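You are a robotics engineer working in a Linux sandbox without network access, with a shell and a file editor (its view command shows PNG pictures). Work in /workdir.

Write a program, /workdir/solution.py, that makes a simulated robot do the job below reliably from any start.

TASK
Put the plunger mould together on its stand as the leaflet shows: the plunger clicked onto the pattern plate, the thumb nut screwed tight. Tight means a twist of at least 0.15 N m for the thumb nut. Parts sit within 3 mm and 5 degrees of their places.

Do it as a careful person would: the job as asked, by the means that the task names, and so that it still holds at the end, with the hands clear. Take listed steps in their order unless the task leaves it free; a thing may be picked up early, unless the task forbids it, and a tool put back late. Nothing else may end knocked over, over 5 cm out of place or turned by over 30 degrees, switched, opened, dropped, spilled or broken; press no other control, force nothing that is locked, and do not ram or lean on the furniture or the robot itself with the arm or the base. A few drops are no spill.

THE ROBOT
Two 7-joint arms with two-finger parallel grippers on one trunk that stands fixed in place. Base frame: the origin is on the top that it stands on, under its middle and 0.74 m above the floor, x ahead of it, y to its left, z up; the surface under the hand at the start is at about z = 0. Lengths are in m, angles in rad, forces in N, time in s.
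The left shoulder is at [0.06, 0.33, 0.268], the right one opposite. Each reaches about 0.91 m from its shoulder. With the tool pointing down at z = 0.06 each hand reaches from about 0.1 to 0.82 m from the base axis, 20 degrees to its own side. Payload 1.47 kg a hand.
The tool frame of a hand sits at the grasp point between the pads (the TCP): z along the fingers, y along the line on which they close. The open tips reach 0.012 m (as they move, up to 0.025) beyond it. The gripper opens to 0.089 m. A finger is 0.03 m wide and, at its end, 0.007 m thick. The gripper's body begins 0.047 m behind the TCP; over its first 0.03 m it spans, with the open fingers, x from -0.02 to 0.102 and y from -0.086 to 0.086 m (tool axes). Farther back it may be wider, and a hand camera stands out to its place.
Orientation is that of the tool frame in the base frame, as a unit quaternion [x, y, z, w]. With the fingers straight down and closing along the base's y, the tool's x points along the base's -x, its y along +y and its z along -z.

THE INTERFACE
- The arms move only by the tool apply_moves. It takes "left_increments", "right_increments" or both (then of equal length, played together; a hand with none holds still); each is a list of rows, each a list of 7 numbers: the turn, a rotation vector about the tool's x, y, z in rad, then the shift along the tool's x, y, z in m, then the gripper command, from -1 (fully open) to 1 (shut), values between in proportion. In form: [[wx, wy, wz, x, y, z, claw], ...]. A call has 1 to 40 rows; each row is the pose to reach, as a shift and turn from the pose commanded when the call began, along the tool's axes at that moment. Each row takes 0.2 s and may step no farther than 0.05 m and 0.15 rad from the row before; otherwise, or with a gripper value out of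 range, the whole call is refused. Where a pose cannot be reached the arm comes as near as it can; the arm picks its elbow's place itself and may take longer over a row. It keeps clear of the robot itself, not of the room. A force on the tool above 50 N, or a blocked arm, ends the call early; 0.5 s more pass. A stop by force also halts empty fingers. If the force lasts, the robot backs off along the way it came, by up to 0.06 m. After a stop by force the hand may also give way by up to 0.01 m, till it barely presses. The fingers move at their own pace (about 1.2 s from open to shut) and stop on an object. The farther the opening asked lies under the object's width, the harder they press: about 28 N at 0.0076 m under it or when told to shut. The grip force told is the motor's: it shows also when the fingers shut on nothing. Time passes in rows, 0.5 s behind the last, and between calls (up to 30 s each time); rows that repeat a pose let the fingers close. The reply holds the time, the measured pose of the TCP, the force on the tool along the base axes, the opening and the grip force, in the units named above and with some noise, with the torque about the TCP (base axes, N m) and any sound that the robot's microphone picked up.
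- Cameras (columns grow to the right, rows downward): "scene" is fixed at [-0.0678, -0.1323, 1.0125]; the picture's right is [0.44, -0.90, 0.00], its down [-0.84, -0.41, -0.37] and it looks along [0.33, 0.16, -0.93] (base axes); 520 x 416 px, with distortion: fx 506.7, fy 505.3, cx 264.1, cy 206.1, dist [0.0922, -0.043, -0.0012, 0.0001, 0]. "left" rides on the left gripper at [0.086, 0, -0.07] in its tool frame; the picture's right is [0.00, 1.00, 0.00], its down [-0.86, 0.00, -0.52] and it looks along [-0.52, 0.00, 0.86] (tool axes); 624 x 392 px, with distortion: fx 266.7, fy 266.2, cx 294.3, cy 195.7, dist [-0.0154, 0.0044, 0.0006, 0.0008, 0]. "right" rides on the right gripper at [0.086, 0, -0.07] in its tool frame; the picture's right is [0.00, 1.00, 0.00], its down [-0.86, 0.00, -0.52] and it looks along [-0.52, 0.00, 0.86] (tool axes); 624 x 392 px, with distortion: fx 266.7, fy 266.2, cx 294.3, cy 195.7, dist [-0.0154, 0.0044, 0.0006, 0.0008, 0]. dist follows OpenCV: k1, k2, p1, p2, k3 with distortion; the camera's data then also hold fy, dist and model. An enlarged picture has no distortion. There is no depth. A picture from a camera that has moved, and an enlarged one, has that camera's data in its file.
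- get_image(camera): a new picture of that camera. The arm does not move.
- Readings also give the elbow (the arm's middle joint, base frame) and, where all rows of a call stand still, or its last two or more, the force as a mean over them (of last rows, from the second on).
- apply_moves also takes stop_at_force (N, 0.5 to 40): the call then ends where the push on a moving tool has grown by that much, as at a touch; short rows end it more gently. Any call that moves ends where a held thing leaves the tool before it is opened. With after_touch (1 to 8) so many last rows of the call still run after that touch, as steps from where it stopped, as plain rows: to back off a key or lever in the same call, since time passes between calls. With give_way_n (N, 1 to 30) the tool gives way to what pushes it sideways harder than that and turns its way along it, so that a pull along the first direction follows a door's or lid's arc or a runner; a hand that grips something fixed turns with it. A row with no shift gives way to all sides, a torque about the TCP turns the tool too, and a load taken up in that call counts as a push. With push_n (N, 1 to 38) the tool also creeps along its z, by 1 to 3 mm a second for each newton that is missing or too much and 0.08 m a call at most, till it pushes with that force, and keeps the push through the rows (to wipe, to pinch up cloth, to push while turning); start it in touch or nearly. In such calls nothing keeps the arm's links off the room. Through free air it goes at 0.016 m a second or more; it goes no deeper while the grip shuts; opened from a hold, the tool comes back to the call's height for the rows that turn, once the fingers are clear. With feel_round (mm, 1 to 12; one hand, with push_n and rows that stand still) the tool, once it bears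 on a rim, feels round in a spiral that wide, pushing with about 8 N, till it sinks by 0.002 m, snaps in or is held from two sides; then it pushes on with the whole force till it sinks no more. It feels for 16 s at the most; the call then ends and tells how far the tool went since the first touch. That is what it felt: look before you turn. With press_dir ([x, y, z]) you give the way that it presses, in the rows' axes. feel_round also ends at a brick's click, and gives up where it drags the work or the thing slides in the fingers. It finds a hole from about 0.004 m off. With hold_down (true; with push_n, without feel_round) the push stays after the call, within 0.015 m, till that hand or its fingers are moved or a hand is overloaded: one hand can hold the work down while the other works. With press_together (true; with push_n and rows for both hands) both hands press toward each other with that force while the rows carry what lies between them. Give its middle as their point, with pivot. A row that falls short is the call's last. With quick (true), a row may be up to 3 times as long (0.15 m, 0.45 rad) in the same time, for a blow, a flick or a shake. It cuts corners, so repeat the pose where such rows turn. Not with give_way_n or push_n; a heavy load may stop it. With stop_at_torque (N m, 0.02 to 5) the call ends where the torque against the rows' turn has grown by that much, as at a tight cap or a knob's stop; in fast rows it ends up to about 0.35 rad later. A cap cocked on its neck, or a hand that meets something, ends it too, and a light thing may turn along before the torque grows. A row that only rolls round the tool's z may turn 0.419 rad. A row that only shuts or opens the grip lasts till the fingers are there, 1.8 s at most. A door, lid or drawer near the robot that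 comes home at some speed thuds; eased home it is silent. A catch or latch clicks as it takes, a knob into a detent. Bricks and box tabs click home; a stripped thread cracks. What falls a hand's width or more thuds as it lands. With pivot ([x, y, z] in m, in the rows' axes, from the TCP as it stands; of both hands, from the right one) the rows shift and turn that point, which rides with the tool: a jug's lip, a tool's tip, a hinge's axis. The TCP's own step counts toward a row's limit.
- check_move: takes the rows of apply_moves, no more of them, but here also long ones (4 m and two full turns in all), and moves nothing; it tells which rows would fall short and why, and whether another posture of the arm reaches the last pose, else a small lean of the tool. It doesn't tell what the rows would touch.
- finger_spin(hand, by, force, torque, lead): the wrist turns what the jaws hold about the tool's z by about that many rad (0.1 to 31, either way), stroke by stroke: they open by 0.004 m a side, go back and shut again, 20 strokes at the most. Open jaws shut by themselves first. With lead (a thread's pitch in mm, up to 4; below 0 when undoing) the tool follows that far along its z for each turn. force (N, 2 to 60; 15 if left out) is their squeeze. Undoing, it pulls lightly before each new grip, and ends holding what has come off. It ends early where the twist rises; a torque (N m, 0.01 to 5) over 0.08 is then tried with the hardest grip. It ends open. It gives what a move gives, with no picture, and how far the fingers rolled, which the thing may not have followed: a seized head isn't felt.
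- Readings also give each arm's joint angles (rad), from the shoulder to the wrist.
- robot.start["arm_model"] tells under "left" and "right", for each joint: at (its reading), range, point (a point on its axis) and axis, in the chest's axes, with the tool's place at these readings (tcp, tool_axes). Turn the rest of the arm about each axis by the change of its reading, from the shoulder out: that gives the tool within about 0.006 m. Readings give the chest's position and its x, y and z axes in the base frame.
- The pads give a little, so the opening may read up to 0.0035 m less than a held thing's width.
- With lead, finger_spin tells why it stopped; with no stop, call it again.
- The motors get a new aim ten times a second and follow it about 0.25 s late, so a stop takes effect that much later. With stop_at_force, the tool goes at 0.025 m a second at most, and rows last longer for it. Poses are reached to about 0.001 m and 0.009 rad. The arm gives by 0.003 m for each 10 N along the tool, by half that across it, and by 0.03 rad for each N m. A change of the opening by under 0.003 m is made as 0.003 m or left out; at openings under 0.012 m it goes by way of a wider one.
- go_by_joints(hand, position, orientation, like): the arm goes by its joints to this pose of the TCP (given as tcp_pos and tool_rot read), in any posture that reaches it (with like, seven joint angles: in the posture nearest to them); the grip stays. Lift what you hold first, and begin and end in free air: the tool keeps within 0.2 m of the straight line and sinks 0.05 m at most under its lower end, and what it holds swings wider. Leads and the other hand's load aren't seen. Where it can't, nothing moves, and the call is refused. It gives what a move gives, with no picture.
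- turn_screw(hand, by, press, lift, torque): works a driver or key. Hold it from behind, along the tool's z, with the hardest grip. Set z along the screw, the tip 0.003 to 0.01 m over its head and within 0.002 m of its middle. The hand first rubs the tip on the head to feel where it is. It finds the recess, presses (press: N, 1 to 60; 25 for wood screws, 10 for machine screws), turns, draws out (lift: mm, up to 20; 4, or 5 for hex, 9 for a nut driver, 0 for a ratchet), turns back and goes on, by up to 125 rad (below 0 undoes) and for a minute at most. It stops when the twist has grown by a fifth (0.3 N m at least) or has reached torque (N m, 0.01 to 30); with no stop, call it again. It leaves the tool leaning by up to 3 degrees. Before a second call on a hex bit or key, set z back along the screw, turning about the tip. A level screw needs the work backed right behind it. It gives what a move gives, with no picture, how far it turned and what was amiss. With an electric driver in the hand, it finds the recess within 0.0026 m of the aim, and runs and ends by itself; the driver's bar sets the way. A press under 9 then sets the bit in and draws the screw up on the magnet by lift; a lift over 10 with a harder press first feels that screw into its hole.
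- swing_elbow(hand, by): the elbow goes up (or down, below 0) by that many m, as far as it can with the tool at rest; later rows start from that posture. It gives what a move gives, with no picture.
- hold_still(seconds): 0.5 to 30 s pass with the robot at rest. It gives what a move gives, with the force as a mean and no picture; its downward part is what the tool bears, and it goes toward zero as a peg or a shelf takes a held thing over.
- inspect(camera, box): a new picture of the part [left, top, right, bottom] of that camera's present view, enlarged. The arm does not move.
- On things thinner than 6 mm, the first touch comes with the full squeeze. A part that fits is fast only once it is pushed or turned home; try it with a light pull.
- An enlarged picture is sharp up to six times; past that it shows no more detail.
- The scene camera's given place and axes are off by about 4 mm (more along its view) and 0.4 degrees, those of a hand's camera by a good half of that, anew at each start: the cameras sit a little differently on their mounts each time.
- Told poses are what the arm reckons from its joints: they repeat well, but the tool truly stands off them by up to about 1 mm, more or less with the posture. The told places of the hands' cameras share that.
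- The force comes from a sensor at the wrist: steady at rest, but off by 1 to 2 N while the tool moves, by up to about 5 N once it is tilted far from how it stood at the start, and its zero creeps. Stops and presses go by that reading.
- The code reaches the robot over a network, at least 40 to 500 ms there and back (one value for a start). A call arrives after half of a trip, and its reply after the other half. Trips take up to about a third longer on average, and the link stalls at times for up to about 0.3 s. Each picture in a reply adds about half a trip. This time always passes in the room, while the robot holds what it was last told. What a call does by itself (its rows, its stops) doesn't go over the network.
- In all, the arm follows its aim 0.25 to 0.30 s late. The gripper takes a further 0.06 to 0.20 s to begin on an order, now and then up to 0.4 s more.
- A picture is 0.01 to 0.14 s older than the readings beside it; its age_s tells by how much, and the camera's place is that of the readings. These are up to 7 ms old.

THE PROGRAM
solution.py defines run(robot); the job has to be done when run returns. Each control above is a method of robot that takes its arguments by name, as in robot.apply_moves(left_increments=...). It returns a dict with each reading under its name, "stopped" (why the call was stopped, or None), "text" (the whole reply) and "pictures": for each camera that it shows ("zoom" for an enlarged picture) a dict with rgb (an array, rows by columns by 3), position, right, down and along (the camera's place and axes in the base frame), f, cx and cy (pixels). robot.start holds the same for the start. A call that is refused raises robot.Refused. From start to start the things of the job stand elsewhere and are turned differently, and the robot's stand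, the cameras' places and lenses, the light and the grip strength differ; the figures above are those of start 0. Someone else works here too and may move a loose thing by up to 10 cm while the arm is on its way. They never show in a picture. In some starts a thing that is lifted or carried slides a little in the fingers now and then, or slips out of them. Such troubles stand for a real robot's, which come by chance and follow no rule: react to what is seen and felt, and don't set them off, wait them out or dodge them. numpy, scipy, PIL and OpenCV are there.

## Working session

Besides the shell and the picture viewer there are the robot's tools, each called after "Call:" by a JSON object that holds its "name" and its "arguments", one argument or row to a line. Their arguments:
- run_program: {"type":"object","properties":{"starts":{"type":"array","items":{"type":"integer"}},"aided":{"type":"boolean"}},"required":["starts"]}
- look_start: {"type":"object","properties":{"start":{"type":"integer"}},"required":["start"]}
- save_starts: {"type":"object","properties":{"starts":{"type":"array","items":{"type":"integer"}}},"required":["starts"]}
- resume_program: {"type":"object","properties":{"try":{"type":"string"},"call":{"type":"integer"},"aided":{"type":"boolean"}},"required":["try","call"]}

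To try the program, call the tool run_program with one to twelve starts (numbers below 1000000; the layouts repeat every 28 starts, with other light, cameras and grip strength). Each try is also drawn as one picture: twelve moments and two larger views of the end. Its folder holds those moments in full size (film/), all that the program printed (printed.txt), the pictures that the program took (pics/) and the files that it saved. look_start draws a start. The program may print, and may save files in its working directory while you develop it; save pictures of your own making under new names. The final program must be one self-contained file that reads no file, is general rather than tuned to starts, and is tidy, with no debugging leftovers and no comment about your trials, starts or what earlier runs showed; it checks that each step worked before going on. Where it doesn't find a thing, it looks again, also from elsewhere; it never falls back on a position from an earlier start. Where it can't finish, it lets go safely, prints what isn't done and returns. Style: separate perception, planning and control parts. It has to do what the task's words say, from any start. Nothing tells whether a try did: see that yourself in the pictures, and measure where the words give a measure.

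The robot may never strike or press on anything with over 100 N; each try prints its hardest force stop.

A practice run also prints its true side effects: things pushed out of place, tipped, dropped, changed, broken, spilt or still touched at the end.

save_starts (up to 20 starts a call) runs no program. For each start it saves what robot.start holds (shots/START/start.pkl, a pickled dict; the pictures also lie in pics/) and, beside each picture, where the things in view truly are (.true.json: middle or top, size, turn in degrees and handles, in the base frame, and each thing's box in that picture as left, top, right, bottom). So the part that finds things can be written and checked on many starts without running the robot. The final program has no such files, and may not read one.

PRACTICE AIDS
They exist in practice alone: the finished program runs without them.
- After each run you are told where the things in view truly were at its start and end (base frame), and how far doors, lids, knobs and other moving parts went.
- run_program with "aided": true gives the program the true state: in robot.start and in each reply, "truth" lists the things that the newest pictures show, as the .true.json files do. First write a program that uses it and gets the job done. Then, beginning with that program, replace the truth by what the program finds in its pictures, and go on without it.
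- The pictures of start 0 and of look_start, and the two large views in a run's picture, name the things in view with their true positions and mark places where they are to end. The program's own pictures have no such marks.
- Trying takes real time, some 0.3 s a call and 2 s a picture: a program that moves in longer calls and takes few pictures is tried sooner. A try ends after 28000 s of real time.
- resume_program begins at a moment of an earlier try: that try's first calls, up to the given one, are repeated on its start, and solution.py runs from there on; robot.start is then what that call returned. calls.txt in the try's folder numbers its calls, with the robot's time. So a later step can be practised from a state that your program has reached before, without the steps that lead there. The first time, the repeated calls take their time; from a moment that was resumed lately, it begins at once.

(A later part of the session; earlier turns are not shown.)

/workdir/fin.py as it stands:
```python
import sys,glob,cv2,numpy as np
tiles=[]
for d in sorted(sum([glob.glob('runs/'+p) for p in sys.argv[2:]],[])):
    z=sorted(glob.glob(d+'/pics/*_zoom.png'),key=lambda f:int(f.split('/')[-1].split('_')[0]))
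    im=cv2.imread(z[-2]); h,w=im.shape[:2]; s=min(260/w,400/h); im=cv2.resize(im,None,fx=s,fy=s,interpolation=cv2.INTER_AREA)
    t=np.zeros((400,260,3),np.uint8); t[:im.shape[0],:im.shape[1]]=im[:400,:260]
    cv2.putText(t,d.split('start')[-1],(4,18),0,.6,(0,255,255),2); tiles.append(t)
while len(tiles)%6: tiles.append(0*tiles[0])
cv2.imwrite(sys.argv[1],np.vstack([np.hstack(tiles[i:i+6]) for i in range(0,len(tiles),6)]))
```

Call:
{"name": "run_program", "arguments": {
  "starts": [225,253,281,244,247,248,251,254,260,268,270,279],
  "aided": false
}}

```text
start 225: the program ran to its end; ended at 749 s after 488 calls; force stops 0; side effects: none; picture: runs/064_start225/film.png
truly, at the start (base frame, m): mould stand middle [0.162, -0.123, 0.026], turned 55.0 degrees; pattern plate middle [0.279, -0.031, 0.01], turned 156.0 degrees; mould barrel middle [0.337, -0.124, 0.037], turned 50.0 degrees; spring collar middle [0.17, -0.236, 0.005], turned 60.0 degrees; cross handle middle [0.238, -0.348, 0.007], turned -108.0 degrees; plunger middle [0.123, 0.141, 0.014], turned 148.0 degrees; thumb nut middle [0.061, -0.137, 0.01], turned -133.0 degrees; leaflet middle [0.564, -0.053, 0.133], turned -96.0 degrees; peg block middle [0.28, -0.26, 0.014], turned -90.0 degrees; sealed corn starch tub middle [0.6, -0.6, 0.064], turned -90.0 degrees
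truly, at the end (base frame, m): mould stand middle [0.162, -0.123, 0.026], turned 55.0 degrees; pattern plate middle [0.162, -0.124, 0.058], turned 32.0 degrees; mould barrel middle [0.162, -0.125, 0.051], turned 170.0 degrees; coil spring middle [0.162, -0.125, 0.111], turned 159.0 degrees; spring collar middle [0.162, -0.124, 0.138], turned -60.0 degrees; cross handle middle [0.162, -0.125, 0.151], turned -145.0 degrees; plunger middle [0.162, -0.124, 0.115], turned -146.0 degrees; thumb nut middle [0.162, -0.124, 0.167], turned -83.0 degrees; leaflet middle [0.564, -0.053, 0.133], turned -96.0 degrees; peg block middle [0.28, -0.26, 0.014], turned -90.0 degrees; sealed corn starch tub middle [0.6, -0.6, 0.064], turned -90.0 degrees
The mould is put together and the thumb nut is tight.

start 253: the program ran to its end; ended at 2132 s after 1214 calls; force stops 0; side effects: none; picture: runs/064_start253/film.png
truly, at the start (base frame, m): mould stand middle [0.162, -0.123, 0.026], turned 55.0 degrees; pattern plate middle [0.279, -0.031, 0.01], turned 156.0 degrees; mould barrel middle [0.337, -0.124, 0.037], turned 50.0 degrees; coil spring middle [0.122, -0.024, 0.023], turned -155.0 degrees; spring collar middle [0.17, -0.236, 0.005], turned 60.0 degrees; cross handle middle [0.238, -0.348, 0.007], turned -108.0 degrees; plunger middle [0.123, 0.141, 0.014], turned 148.0 degrees; thumb nut middle [0.061, -0.137, 0.01], turned -133.0 degrees; leaflet middle [0.564, -0.053, 0.133], turned -96.0 degrees; sealed corn starch tub middle [0.6, -0.6, 0.064], turned -90.0 degrees; peg block middle [0.28, -0.26, 0.014], turned -90.0 degrees
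truly, at the end (base frame, m): mould stand middle [0.162, -0.123, 0.026], turned 55.0 degrees; pattern plate middle [0.163, -0.123, 0.058], turned 142.0 degrees; mould barrel middle [0.271, -0.131, 0.037], turned 50.0 degrees; coil spring middle [0.221, 0.001, 0.023], turned -39.0 degrees; spring collar middle [0.17, -0.236, 0.005], turned 60.0 degrees; cross handle middle [0.238, -0.348, 0.007], turned -108.0 degrees; plunger middle [0.163, -0.123, 0.115], turned 112.0 degrees; thumb nut middle [0.061, -0.137, 0.01], turned -133.0 degrees; leaflet middle [0.564, -0.053, 0.133], turned -96.0 degrees; sealed corn starch tub middle [0.6, -0.6, 0.064], turned -90.0 degrees; peg block middle [0.28, -0.26, 0.014], turned -90.0 degrees
A step went wrong: the barrel is not where it was.
A step went wrong: the spring finds nothing to rest on.
A step went wrong: the spring finds nothing to rest on.
A step went wrong: the spring finds nothing to rest on.
A step went wrong: the spring finds nothing to rest on.
A step went wrong: the spring finds nothing to rest on.
A step went wrong: the spring finds nothing to rest on.
A step went wrong: the spring finds nothing to rest on.
A step went wrong: the spring finds nothing to rest on.
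A step went wrong: the spring finds nothing to rest on.
A step went wrong: the spring finds nothing to rest on.
A step went wrong: the spring finds nothing to rest on.
A step went wrong: the spring finds nothing to rest on.
A step went wrong: the spring finds nothing to rest on.
A step went wrong: the spring finds nothing to rest on.
A step went wrong: the spring finds nothing to rest on.
A step went wrong: the spring finds nothing to rest on.
A step went wrong: the spring finds nothing to rest on.
A step went wrong: the spring finds nothing to rest on.
A step went wrong: the spring finds nothing to rest on.
Not done: the spring is not on the mould; the collar is not on the mould; the handle is not on the mould; the thumb nut is not on the mould; the thumb nut is not tight.

start 281: the program ran to its end; ended at 923 s after 488 calls; force stops 0; side effects: none; picture: runs/064_start281/film.png
truly, at the start (base frame, m): mould stand middle [0.162, -0.123, 0.026], turned 55.0 degrees; pattern plate middle [0.279, -0.031, 0.01], turned 156.0 degrees; mould barrel middle [0.337, -0.124, 0.037], turned 50.0 degrees; coil spring middle [0.122, -0.024, 0.023], turned -155.0 degrees; spring collar middle [0.17, -0.236, 0.005], turned 60.0 degrees; cross handle middle [0.238, -0.348, 0.007], turned -108.0 degrees; plunger middle [0.123, 0.141, 0.014], turned 148.0 degrees; thumb nut middle [0.061, -0.137, 0.01], turned -133.0 degrees; leaflet middle [0.564, -0.053, 0.133], turned -96.0 degrees; peg block middle [0.28, -0.26, 0.014], turned -90.0 degrees; sealed corn starch tub middle [0.6, -0.6, 0.064], turned -90.0 degrees
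truly, at the end (base frame, m): mould stand middle [0.162, -0.123, 0.026], turned 55.0 degrees; pattern plate middle [0.162, -0.124, 0.058], turned 32.0 degrees; mould barrel middle [0.162, -0.124, 0.051], turned 170.0 degrees; coil spring middle [0.162, -0.124, 0.111], turned 140.0 degrees; spring collar middle [0.162, -0.124, 0.138], turned -70.0 degrees; cross handle middle [0.162, -0.125, 0.151], turned -144.0 degrees; plunger middle [0.162, -0.124, 0.115], turned -145.0 degrees; thumb nut middle [0.162, -0.124, 0.167], turned -81.0 degrees; leaflet middle [0.564, -0.053, 0.133], turned -96.0 degrees; peg block middle [0.28, -0.26, 0.014], turned -90.0 degrees
The mould is put together and the thumb nut is tight.

start 244: the program ran to its end; ended at 764 s after 504 calls; force stops 0; side effects: none; picture: runs/064_start244/film.png
truly, at the start (base frame, m): mould stand middle [0.126, -0.013, 0.026], turned 90.0 degrees; pattern plate middle [0.379, -0.149, 0.01], turned -52.0 degrees; mould barrel middle [0.212, 0.299, 0.037], turned 111.0 degrees; coil spring middle [0.124, 0.081, 0.023], turned 132.0 degrees; spring collar middle [0.082, -0.113, 0.005], turned -172.0 degrees; cross handle middle [0.308, -0.005, 0.007], turned 30.0 degrees; plunger middle [0.322, 0.232, 0.014], turned -46.0 degrees; thumb nut middle [0.22, -0.024, 0.01], turned -96.0 degrees; leaflet middle [0.542, -0.145, 0.133], turned -91.0 degrees; peg block middle [0.28, -0.16, 0.014], turned -90.0 degrees
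truly, at the end (base frame, m): mould stand middle [0.126, -0.013, 0.026], turned 90.0 degrees; mould barrel middle [0.127, -0.013, 0.051], turned 110.0 degrees; spring collar middle [0.127, -0.012, 0.138], turned -144.0 degrees; cross handle middle [0.127, -0.012, 0.151], turned -19.0 degrees; thumb nut middle [0.127, -0.013, 0.167], turned -89.0 degrees; leaflet middle [0.542, -0.145, 0.133], turned -91.0 degrees
A step went wrong: the fingers missed the pattern plate.
The mould is put together and the thumb nut is tight.

start 247: the program ran to its end; ended at 749 s after 481 calls; force stops 0; side effects: none; picture: runs/064_start247/film.png
truly, at the start (base frame, m): mould stand middle [0.246, 0.165, 0.026], turned 95.0 degrees; pattern plate middle [0.396, 0.145, 0.01], turned -51.0 degrees; mould barrel middle [0.134, 0.039, 0.037], turned 9.0 degrees; coil spring middle [0.153, -0.158, 0.023], turned -170.0 degrees; spring collar middle [0.208, -0.124, 0.005], turned -98.0 degrees; cross handle middle [0.405, -0.164, 0.007], turned 174.0 degrees; plunger middle [0.082, 0.195, 0.014], turned 67.0 degrees; thumb nut middle [0.269, 0.038, 0.01], turned -60.0 degrees; leaflet middle [0.584, 0.105, 0.133], turned -97.0 degrees; peg block middle [0.28, -0.06, 0.014], turned -90.0 degrees
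truly, at the end (base frame, m): mould stand middle [0.246, 0.165, 0.026], turned 95.0 degrees; mould barrel middle [0.246, 0.166, 0.051], turned -36.0 degrees; coil spring middle [0.246, 0.166, 0.111], turned 160.0 degrees; spring collar middle [0.245, 0.166, 0.138], turned -114.0 degrees; cross handle middle [0.245, 0.167, 0.151], turned 109.0 degrees; thumb nut middle [0.245, 0.166, 0.167], turned 103.0 degrees; leaflet middle [0.584, 0.105, 0.133], turned -97.0 degrees; peg block middle [0.28, -0.06, 0.014], turned -90.0 degrees
The mould is put together and the thumb nut is tight.

start 248: the program ran to its end; ended at 776 s after 508 calls; force stops 0; side effects: none; picture: runs/064_start248/film.png
truly, at the start (base frame, m): mould stand middle [0.387, 0.167, 0.026], turned 171.0 degrees; pattern plate middle [0.095, -0.098, 0.01], turned -109.0 degrees; mould barrel middle [0.319, 0.317, 0.037], turned 62.0 degrees; coil spring middle [0.415, -0.035, 0.023], turned -109.0 degrees; spring collar middle [0.447, -0.09, 0.005], turned -168.0 degrees; cross handle middle [0.336, -0.265, 0.007], turned 79.0 degrees; plunger middle [0.157, 0.245, 0.014], turned 105.0 degrees; thumb nut middle [0.273, -0.027, 0.01], turned -180.0 degrees; leaflet middle [0.598, 0.009, 0.133], turned -85.0 degrees; peg block middle [0.33, -0.11, 0.014], turned -90.0 degrees
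truly, at the end (base frame, m): mould stand middle [0.388, 0.167, 0.026], turned 171.0 degrees; mould barrel middle [0.388, 0.166, 0.051], turned -109.0 degrees; coil spring middle [0.388, 0.166, 0.111], turned -111.0 degrees; spring collar middle [0.388, 0.166, 0.138], turned 174.0 degrees; cross handle middle [0.388, 0.166, 0.151], turned -121.0 degrees; thumb nut middle [0.388, 0.166, 0.167], turned -130.0 degrees; leaflet middle [0.598, 0.009, 0.133], turned -85.0 degrees; peg block middle [0.33, -0.11, 0.014], turned -90.0 degrees
The mould is put together and the thumb nut is tight.

start 251: the program ran to its end; ended at 980 s after 598 calls; force stops 0; side effects: none; picture: runs/064_start251/film.png
truly, at the start (base frame, m): mould stand middle [0.339, 0.371, 0.026], turned -163.0 degrees; pattern plate middle [0.513, 0.369, 0.01], turned -46.0 degrees; mould barrel middle [0.393, 0.243, 0.037], turned 60.0 degrees; coil spring middle [0.271, -0.035, 0.023], turned -157.0 degrees; spring collar middle [0.074, 0.063, 0.005], turned 90.0 degrees; cross handle middle [0.21, 0.246, 0.007], turned 41.0 degrees; plunger middle [0.453, 0.168, 0.014], turned 134.0 degrees; thumb nut middle [0.221, 0.181, 0.01], turned -65.0 degrees; leaflet middle [0.568, 0.006, 0.133], turned -140.0 degrees; peg block middle [0.226, 0.043, 0.014], turned -135.0 degrees
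truly, at the end (base frame, m): mould stand middle [0.339, 0.372, 0.026], turned -163.0 degrees; mould barrel middle [0.339, 0.373, 0.051], turned 15.0 degrees; spring collar middle [0.338, 0.373, 0.138], turned -73.0 degrees; cross handle middle [0.338, 0.372, 0.151], turned -71.0 degrees; thumb nut middle [0.338, 0.372, 0.167], turned 24.0 degrees; leaflet middle [0.568, 0.006, 0.133], turned -140.0 degrees
A step went wrong: the fingers missed the handle.
A step went wrong: the handle slipped out of the fingers.
The mould is put together and the thumb nut is tight.

start 254: the program ran to its end; ended at 738 s after 494 calls; force stops 0; side effects: none; picture: runs/064_start254/film.png
truly, at the start (base frame, m): mould stand middle [0.219, 0.075, 0.026], turned 52.0 degrees; pattern plate middle [0.162, 0.304, 0.01], turned -93.0 degrees; mould barrel middle [0.15, 0.207, 0.037], turned -61.0 degrees; coil spring middle [0.194, -0.106, 0.023], turned 95.0 degrees; spring collar middle [0.23, -0.149, 0.005], turned -8.0 degrees; cross handle middle [0.252, -0.263, 0.007], turned -102.0 degrees; plunger middle [0.285, 0.259, 0.014], turned -157.0 degrees; thumb nut middle [0.352, -0.033, 0.01], turned -2.0 degrees; leaflet middle [0.551, -0.066, 0.133], turned -71.0 degrees; peg block middle [0.28, -0.06, 0.014], turned -90.0 degrees
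truly, at the end (base frame, m): mould stand middle [0.219, 0.075, 0.026], turned 52.0 degrees; pattern plate middle [0.219, 0.076, 0.058], turned -154.0 degrees; mould barrel middle [0.219, 0.076, 0.051], turned 14.0 degrees; coil spring middle [0.219, 0.076, 0.111], turned 36.0 degrees; spring collar middle [0.218, 0.077, 0.138], turned 23.0 degrees; cross handle middle [0.219, 0.077, 0.151], turned 131.0 degrees; plunger middle [0.219, 0.076, 0.115], turned 41.0 degrees; thumb nut middle [0.219, 0.076, 0.167], turned 24.0 degrees; leaflet middle [0.551, -0.066, 0.133], turned -71.0 degrees; peg block middle [0.28, -0.06, 0.014], turned -90.0 degrees
The mould is put together and the thumb nut is tight.

start 260: the program ran to its end; ended at 753 s after 537 calls; force stops 0; side effects: none; picture: runs/064_start260/film.png
truly, at the start (base frame, m): mould stand middle [0.427, 0.199, 0.026], turned -89.0 degrees; pattern plate middle [0.377, 0.309, 0.01], turned 80.0 degrees; mould barrel middle [0.256, 0.203, 0.037], turned 37.0 degrees; coil spring middle [0.294, 0.262, 0.023], turned 43.0 degrees; spring collar middle [0.134, 0.228, 0.005], turned 23.0 degrees; cross handle middle [0.259, 0.36, 0.007], turned -21.0 degrees; plunger middle [0.461, 0.431, 0.014], turned 41.0 degrees; thumb nut middle [0.167, 0.326, 0.01], turned -61.0 degrees; leaflet middle [0.53, 0.008, 0.133], turned -136.0 degrees; peg block middle [0.226, 0.113, 0.014], turned -135.0 degrees
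truly, at the end (base frame, m): mould stand middle [0.427, 0.199, 0.026], turned -89.0 degrees; mould barrel middle [0.427, 0.199, 0.051], turned 81.0 degrees; coil spring middle [0.427, 0.199, 0.111], turned 42.0 degrees; spring collar middle [0.427, 0.199, 0.138], turned -8.0 degrees; cross handle middle [0.426, 0.199, 0.151], turned -138.0 degrees; plunger middle [0.426, 0.199, 0.115], turned -139.0 degrees; thumb nut middle [0.426, 0.199, 0.167], turned 72.0 degrees; leaflet middle [0.53, 0.008, 0.133], turned -136.0 degrees; peg block middle [0.226, 0.113, 0.014], turned -135.0 degrees
A step went wrong: the pattern plate is not where it was.
The mould is put together and the thumb nut is tight.

start 268: the program ran to its end; ended at 1048 s after 633 calls; force stops 0; side effects: none; picture: runs/064_start268/film.png
truly, at the start (base frame, m): mould stand middle [0.45, 0.263, 0.026], turned 103.0 degrees; pattern plate middle [0.329, 0.462, 0.01], turned 103.0 degrees; mould barrel middle [0.366, 0.346, 0.037], turned 35.0 degrees; coil spring middle [0.045, 0.154, 0.023], turned 117.0 degrees; spring collar middle [0.316, 0.3, 0.005], turned -155.0 degrees; plunger middle [0.498, 0.419, 0.014], turned 3.0 degrees; thumb nut middle [0.118, 0.053, 0.01], turned 47.0 degrees; leaflet middle [0.556, 0.061, 0.133], turned -142.0 degrees; peg block middle [0.226, 0.113, 0.014], turned -135.0 degrees
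truly, at the end (base frame, m): mould stand middle [0.45, 0.264, 0.026], turned 103.0 degrees; mould barrel middle [0.45, 0.265, 0.051], turned -24.0 degrees; coil spring middle [0.449, 0.264, 0.111], turned 26.0 degrees; spring collar middle [0.449, 0.265, 0.138], turned -169.0 degrees; cross handle middle [0.448, 0.265, 0.151], turned 22.0 degrees; plunger middle [0.449, 0.264, 0.115], turned 111.0 degrees; thumb nut middle [0.449, 0.264, 0.167], turned -145.0 degrees; leaflet middle [0.556, 0.061, 0.133], turned -142.0 degrees; peg block middle [0.226, 0.113, 0.014], turned -135.0 degrees
A step went wrong: the plunger slipped out of the fingers.
A step went wrong: the plunger is not where it was.
A step went wrong: the fingers missed the thumb nut.
The mould is put together and the thumb nut is tight.

start 270: the program ran to its end; ended at 710 s after 495 calls; force stops 0; side effects: none; picture: runs/064_start270/film.png
truly, at the start (base frame, m): mould stand middle [0.215, 0.056, 0.026], turned -174.0 degrees; pattern plate middle [0.042, 0.184, 0.01], turned -75.0 degrees; mould barrel middle [0.096, -0.068, 0.037], turned 60.0 degrees; coil spring middle [0.227, -0.091, 0.023], turned 58.0 degrees; spring collar middle [0.115, -0.172, 0.005], turned -25.0 degrees; cross handle middle [0.331, -0.327, 0.007], turned -114.0 degrees; plunger middle [0.321, -0.061, 0.014], turned -66.0 degrees; thumb nut middle [0.165, -0.329, 0.01], turned 53.0 degrees; leaflet middle [0.526, -0.155, 0.133], turned -80.0 degrees; peg block middle [0.23, -0.21, 0.014], turned -90.0 degrees; sealed corn starch tub middle [0.55, -0.55, 0.064], turned -90.0 degrees
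truly, at the end (base frame, m): mould stand middle [0.215, 0.056, 0.026], turned -174.0 degrees; pattern plate middle [0.215, 0.057, 0.058], turned 98.0 degrees; mould barrel middle [0.215, 0.057, 0.051], turned 62.0 degrees; coil spring middle [0.215, 0.056, 0.111], turned -3.0 degrees; spring collar middle [0.215, 0.057, 0.138], turned -10.0 degrees; cross handle middle [0.215, 0.058, 0.151], turned 121.0 degrees; plunger middle [0.215, 0.057, 0.115], turned -151.0 degrees; thumb nut middle [0.215, 0.057, 0.167], turned 46.0 degrees; leaflet middle [0.526, -0.155, 0.133], turned -80.0 degrees; peg block middle [0.23, -0.21, 0.014], turned -90.0 degrees; sealed corn starch tub middle [0.55, -0.55, 0.064], turned -90.0 degrees
The mould is put together and the thumb nut is tight.

start 279: the program ran to its end; ended at 738 s after 515 calls; force stops 0; side effects: none; picture: runs/064_start279/film.png
truly, at the start (base frame, m): mould stand middle [0.339, 0.371, 0.026], turned -163.0 degrees; pattern plate middle [0.513, 0.369, 0.01], turned -46.0 degrees; mould barrel middle [0.393, 0.243, 0.037], turned 60.0 degrees; coil spring middle [0.271, -0.035, 0.023], turned -157.0 degrees; spring collar middle [0.074, 0.063, 0.005], turned 90.0 degrees; cross handle middle [0.21, 0.246, 0.007], turned 41.0 degrees; plunger middle [0.453, 0.168, 0.014], turned 134.0 degrees; thumb nut middle [0.221, 0.181, 0.01], turned -65.0 degrees; leaflet middle [0.568, 0.006, 0.133], turned -140.0 degrees; peg block middle [0.226, 0.043, 0.014], turned -135.0 degrees
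truly, at the end (base frame, m): mould stand middle [0.339, 0.371, 0.026], turned -163.0 degrees; mould barrel middle [0.338, 0.371, 0.051], turned 51.0 degrees; coil spring middle [0.338, 0.371, 0.111], turned 22.0 degrees; spring collar middle [0.338, 0.371, 0.138], turned -58.0 degrees; cross handle middle [0.338, 0.37, 0.151], turned 97.0 degrees; plunger middle [0.338, 0.37, 0.115], turned 96.0 degrees; thumb nut middle [0.338, 0.37, 0.167], turned 166.0 degrees; leaflet middle [0.568, 0.006, 0.133], turned -140.0 degrees; peg block middle [0.226, 0.043, 0.014], turned -135.0 degrees
A step went wrong: the handle slipped out of the fingers.
The mould is put together and the thumb nut is tight.
```

```bash
cd /workdir; d=runs/064_start253; grep -n "inspect" $d/calls.txt | head -24 | cut -d: -f2 | tr '\n' ';'; python - <<'E'
import cv2,numpy as np,glob
z=sorted(glob.glob('runs/064_start253/pics/*_zoom.png'),key=lambda f:int(f.split('/')[-1].split('_')[0]))[8:20]
t=[]
for f in z:
    im=cv2.imread(f); s=min(390/im.shape[1],300/im.shape[0]); im=cv2.resize(im,None,fx=s,fy=s,interpolation=cv2.INTER_AREA); c=np.zeros((300,390,3),np.uint8); c[:im.shape[0],:im.shape[1]]=im[:300,:390]; cv2.putText(c,f.split('/')[-1][:3],(4,20),0,.7,(0,255,255),2); t.append(c)
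cv2.imwrite('v/c253.png',np.vstack([np.hstack(t[i:i+4]) for i in (0,4,8)]))
E
grep -n "def measure_height" -A22 solution.py; grep -n "def has_colour" -A8 solution.py; grep -n "def find_things" -A48 solution.py
```

```text
27 60.1 s inspect;35 72.2 s inspect;36 72.9 s inspect;43 83.2 s inspect;53 102.7 s inspect;63 121.1 s inspect;73 141.7 s inspect;84 157.8 s inspect;98 183.7 s inspect;106 195.9 s inspect;107 196.5 s inspect;120 216.3 s inspect;126 227.8 s inspect;137 249.7 s inspect;138 251.2 s inspect;146 269.2 s inspect;155 281.5 s inspect;156 283.5 s inspect;201 366.2 s inspect;209 377.5 s inspect;210 379.6 s inspect;257 462.7 s inspect;266 474.9 s inspect;267 476.9 s inspect;846:def measure_height(picture, part, blockers, rise, any_yaw=False):
847-    """A part on the mould's axis at the height at which it sits, up to rise over the given one; or None."""
848-    doubts = (0.0007, 0.0007, 0.01, 0.01, 0.01, 0.1 if part.kind.sides or part.kind.lobes else 0)
849-    yaws = np.arange(0, np.pi, 0.09) if any_yaw and part.kind.sides else (0,)
850-    starts = np.reshape(steps(2, np.arange(0, rise + 0.001, 0.003))[:, None] + steps(5, yaws), (-1, 6))
851-    motion, share = measure(picture, [part], blockers, shift(part.middle), doubts, 0.002, starts)
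852-    return part.moved(motion) if share > GOOD_FIT else None
853-
854-
855-def measure_hanging(picture, part, blockers):
856-    """A part that hangs on the mould, or None if it is not about there."""
857-    doubts = (0.001, 0.001, 0.003, 0.02, 0.02, 0.1 if part.kind.sides else 0)
858-    motion, share = measure(picture, [part], blockers, shift(part.middle), doubts, 0.004)
859-    return part.moved(motion) if share > GOOD_FIT else None
860-
861-
862-def measure_yaw(picture, part, blockers, period):
863-    """A bar or the square shank as it is turned about the mould's axis, or None."""
864-    doubts = (0.001, 0.001, 0.0005, 0.003, 0.003, 0.2)
865-    starts = steps(5, np.linspace(-period / 2, period / 2, round(period / 0.09), endpoint=False))
866-    motion, share = measure(picture, [part], blockers, shift(part.middle), doubts, 0.001, starts)
867-    return part.moved(motion) if share > GOOD_FIT else None
868-
380:def has_colour(picture, balance, part):
381-    """Whether a picture has a part's colour where that would be. Grey tells nothing."""
382-    return part.kind.colour == "grey" or colour_share(picture, balance, part) > 0.25
383-
384-
385-class View:
386-    """A hand camera's whole picture, sorted into colours, with the robot left out."""
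387-
388-    def __init__(self, picture, balance, robot_balls):
606:def find_things(views, table, known, riders):
607-    """The things by kind, where the views show them or else as known. The riders sit on the stand, in its frame."""
608-    search, found = Search(views, table, falls=bool(known)), {}
609-    for kind in (TUB, STAND, BLOCK, PLATE, NUT, COLLAR, PLUNGER, HANDLE, BARREL, SPRING):
610-        if not any(rider.kind is kind for rider in riders):
611-            thing = search.find(kind, riders if kind is STAND else (), known.get(kind)) or known.get(kind)
612-            if thing:
613-                found[kind] = thing
614-                search.explain([thing] + [rider.moved(thing.frame) for rider in riders if kind is STAND])
615-    return found
616-
617-
618-# =============================================================================
619-# Perception: measuring close up, by fitting edges
620-# =============================================================================
621-
622-def along_polygon(corners, spacing=0.0012):
623-    """Points on a closed polygon's sides, and the sides' directions."""
624-    sides = [(np.linspace(a, b, 2 * int(np.clip(norm(b - a) / spacing, 1, 30)) + 1)[1::2], unit(b - a))
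625-             for a, b in zip(corners, np.roll(corners, -1, 0))]
626-    return np.concatenate([points for points, _ in sides]), np.concatenate([way + 0 * points for points, way in sides])
627-
628-
629-def edges_of(thing, eye):
630-    """Points on a thing's edges and on its outline from the eye, with the edges' directions."""
631-    kind = thing.kind
632-    eye = (eye - place_of(thing.frame)) @ thing.frame[:3, :3]
633-    rings = [kind.ring(*corner) for corner in kind.outline]
634-    polygons = [ring for ring, corner in zip(rings, kind.outline_mm) if corner not in kind.blunt_mm] + kind.holes()
635-    for (low, high), corner in zip(itertools.pairwise(rings), kind.outline_mm):
636-        if high[0, 2] - low[0, 2] > 0.005 and corner not in kind.blunt_mm:
637-            aside = np.arctan2(np.cross(eye, low - eye)[:, 2], -(low - eye)[:, :2] @ eye[:2])
638-            outermost = range(4) if kind.sides else (aside.argmin(), aside.argmax())
639-            polygons += [np.array([low[i], high[i]]) for i in outermost]
640-    found = [along_polygon(polygon) if len(polygon) > 2 else [half[:len(half) // 2] for half in along_polygon(polygon)]
641-             for polygon in polygons]
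642-    points, ways = map(np.concatenate, zip(*found))
643-    return carry(thing.frame, points), ways @ thing.frame[:3, :3].T
644-
645-
646-def unobstructed(points, eye, things):
647-    """Which points the eye sees past the things."""
648-    rays = points[:, None] + unit(eye - points)[:, None] * np.r_[0.0005, 0.001, np.arange(0.002, 0.15, 0.002)][:, None]
649-    return ~np.any([thing.contains(rays, 0.00015).any(1) for thing in things] + [points[:, 2] < -0.004], 0)
650-
651-
652-def finger_blocks(tool, gap):
653-    """The fingers as things, a little oversize."""
654-    finger = Kind("finger", "", ((20, 0), (20, 70)), sides=(0.017, 0.008))
```

View /workdir/v/c253.png

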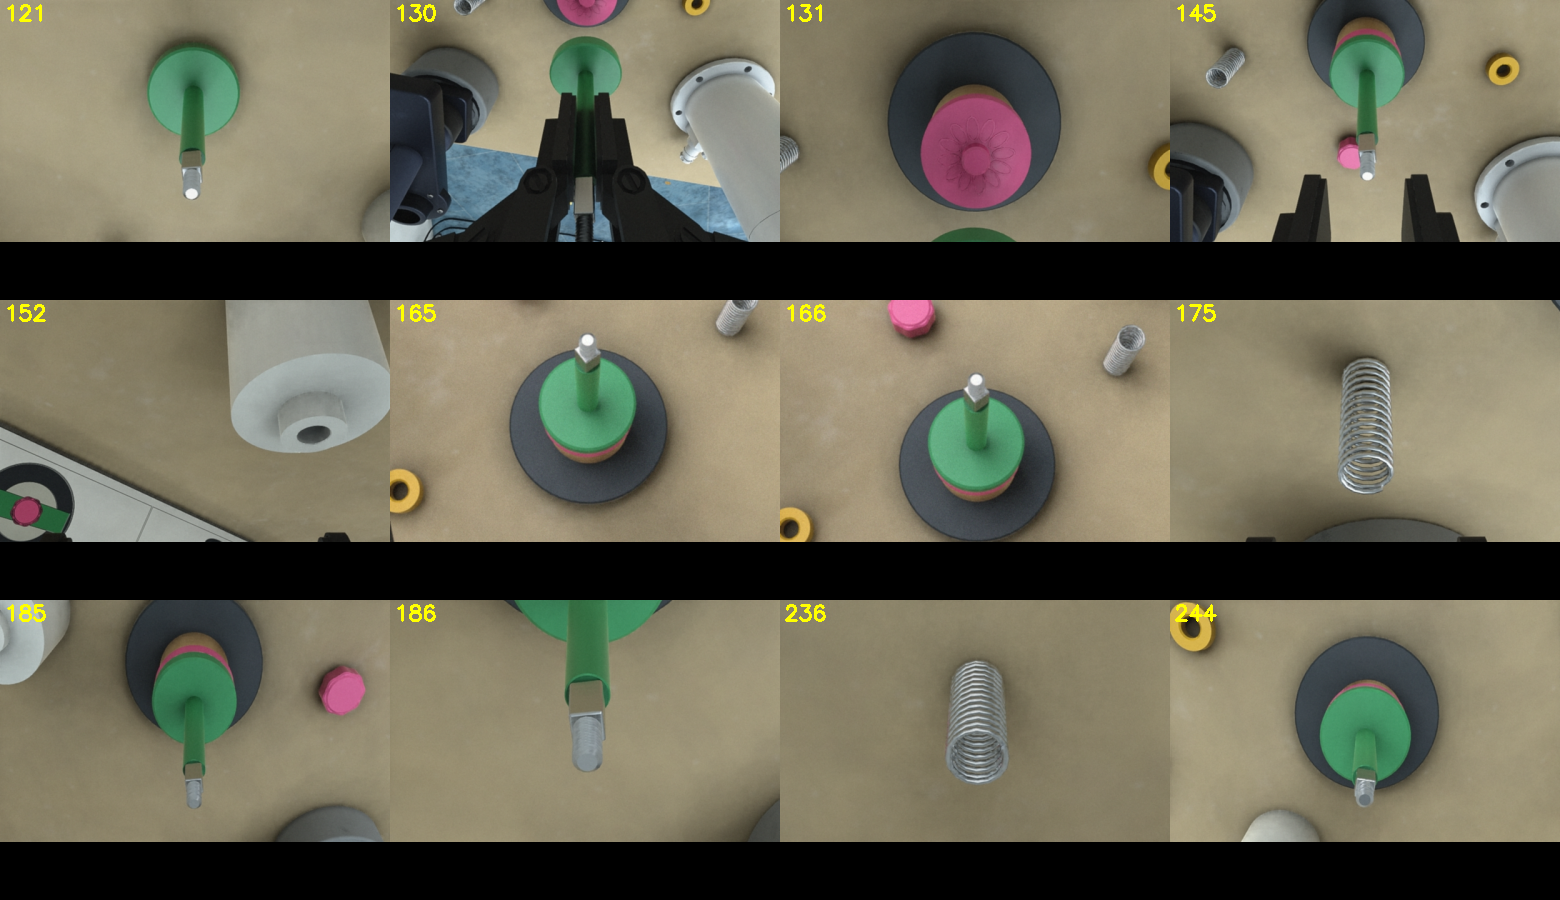

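```bash
cd /workdir; cmp solution.py runs/064_start279/solution.py && echo "same as tested"; python fin.py v/f64.png "064_*"; python - <<'E'
import cv2,numpy as np
im=cv2.imread('v/f64.png'); cv2.imwrite('v/f64.png',np.vstack([im[:165],im[400:565]]))
E
```

```text
same as tested
```

View /workdir/v/f64.png

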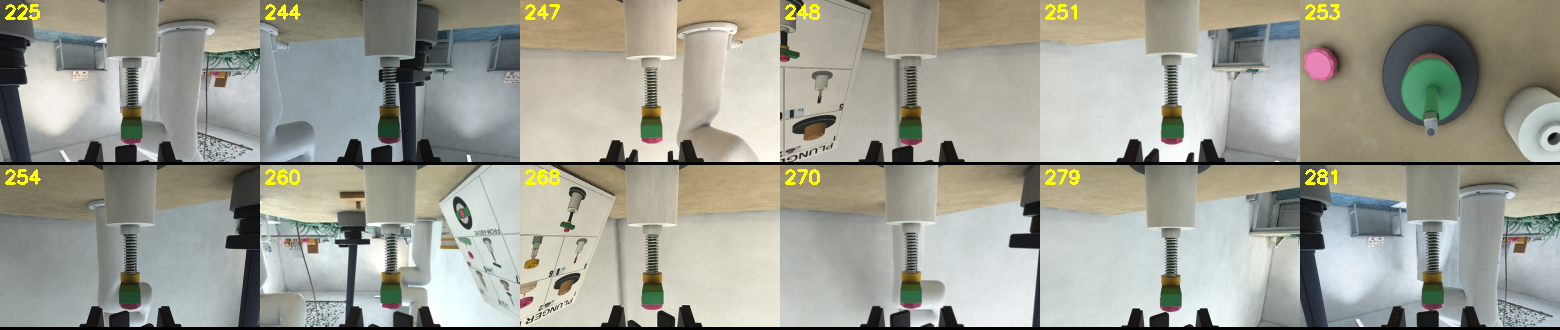

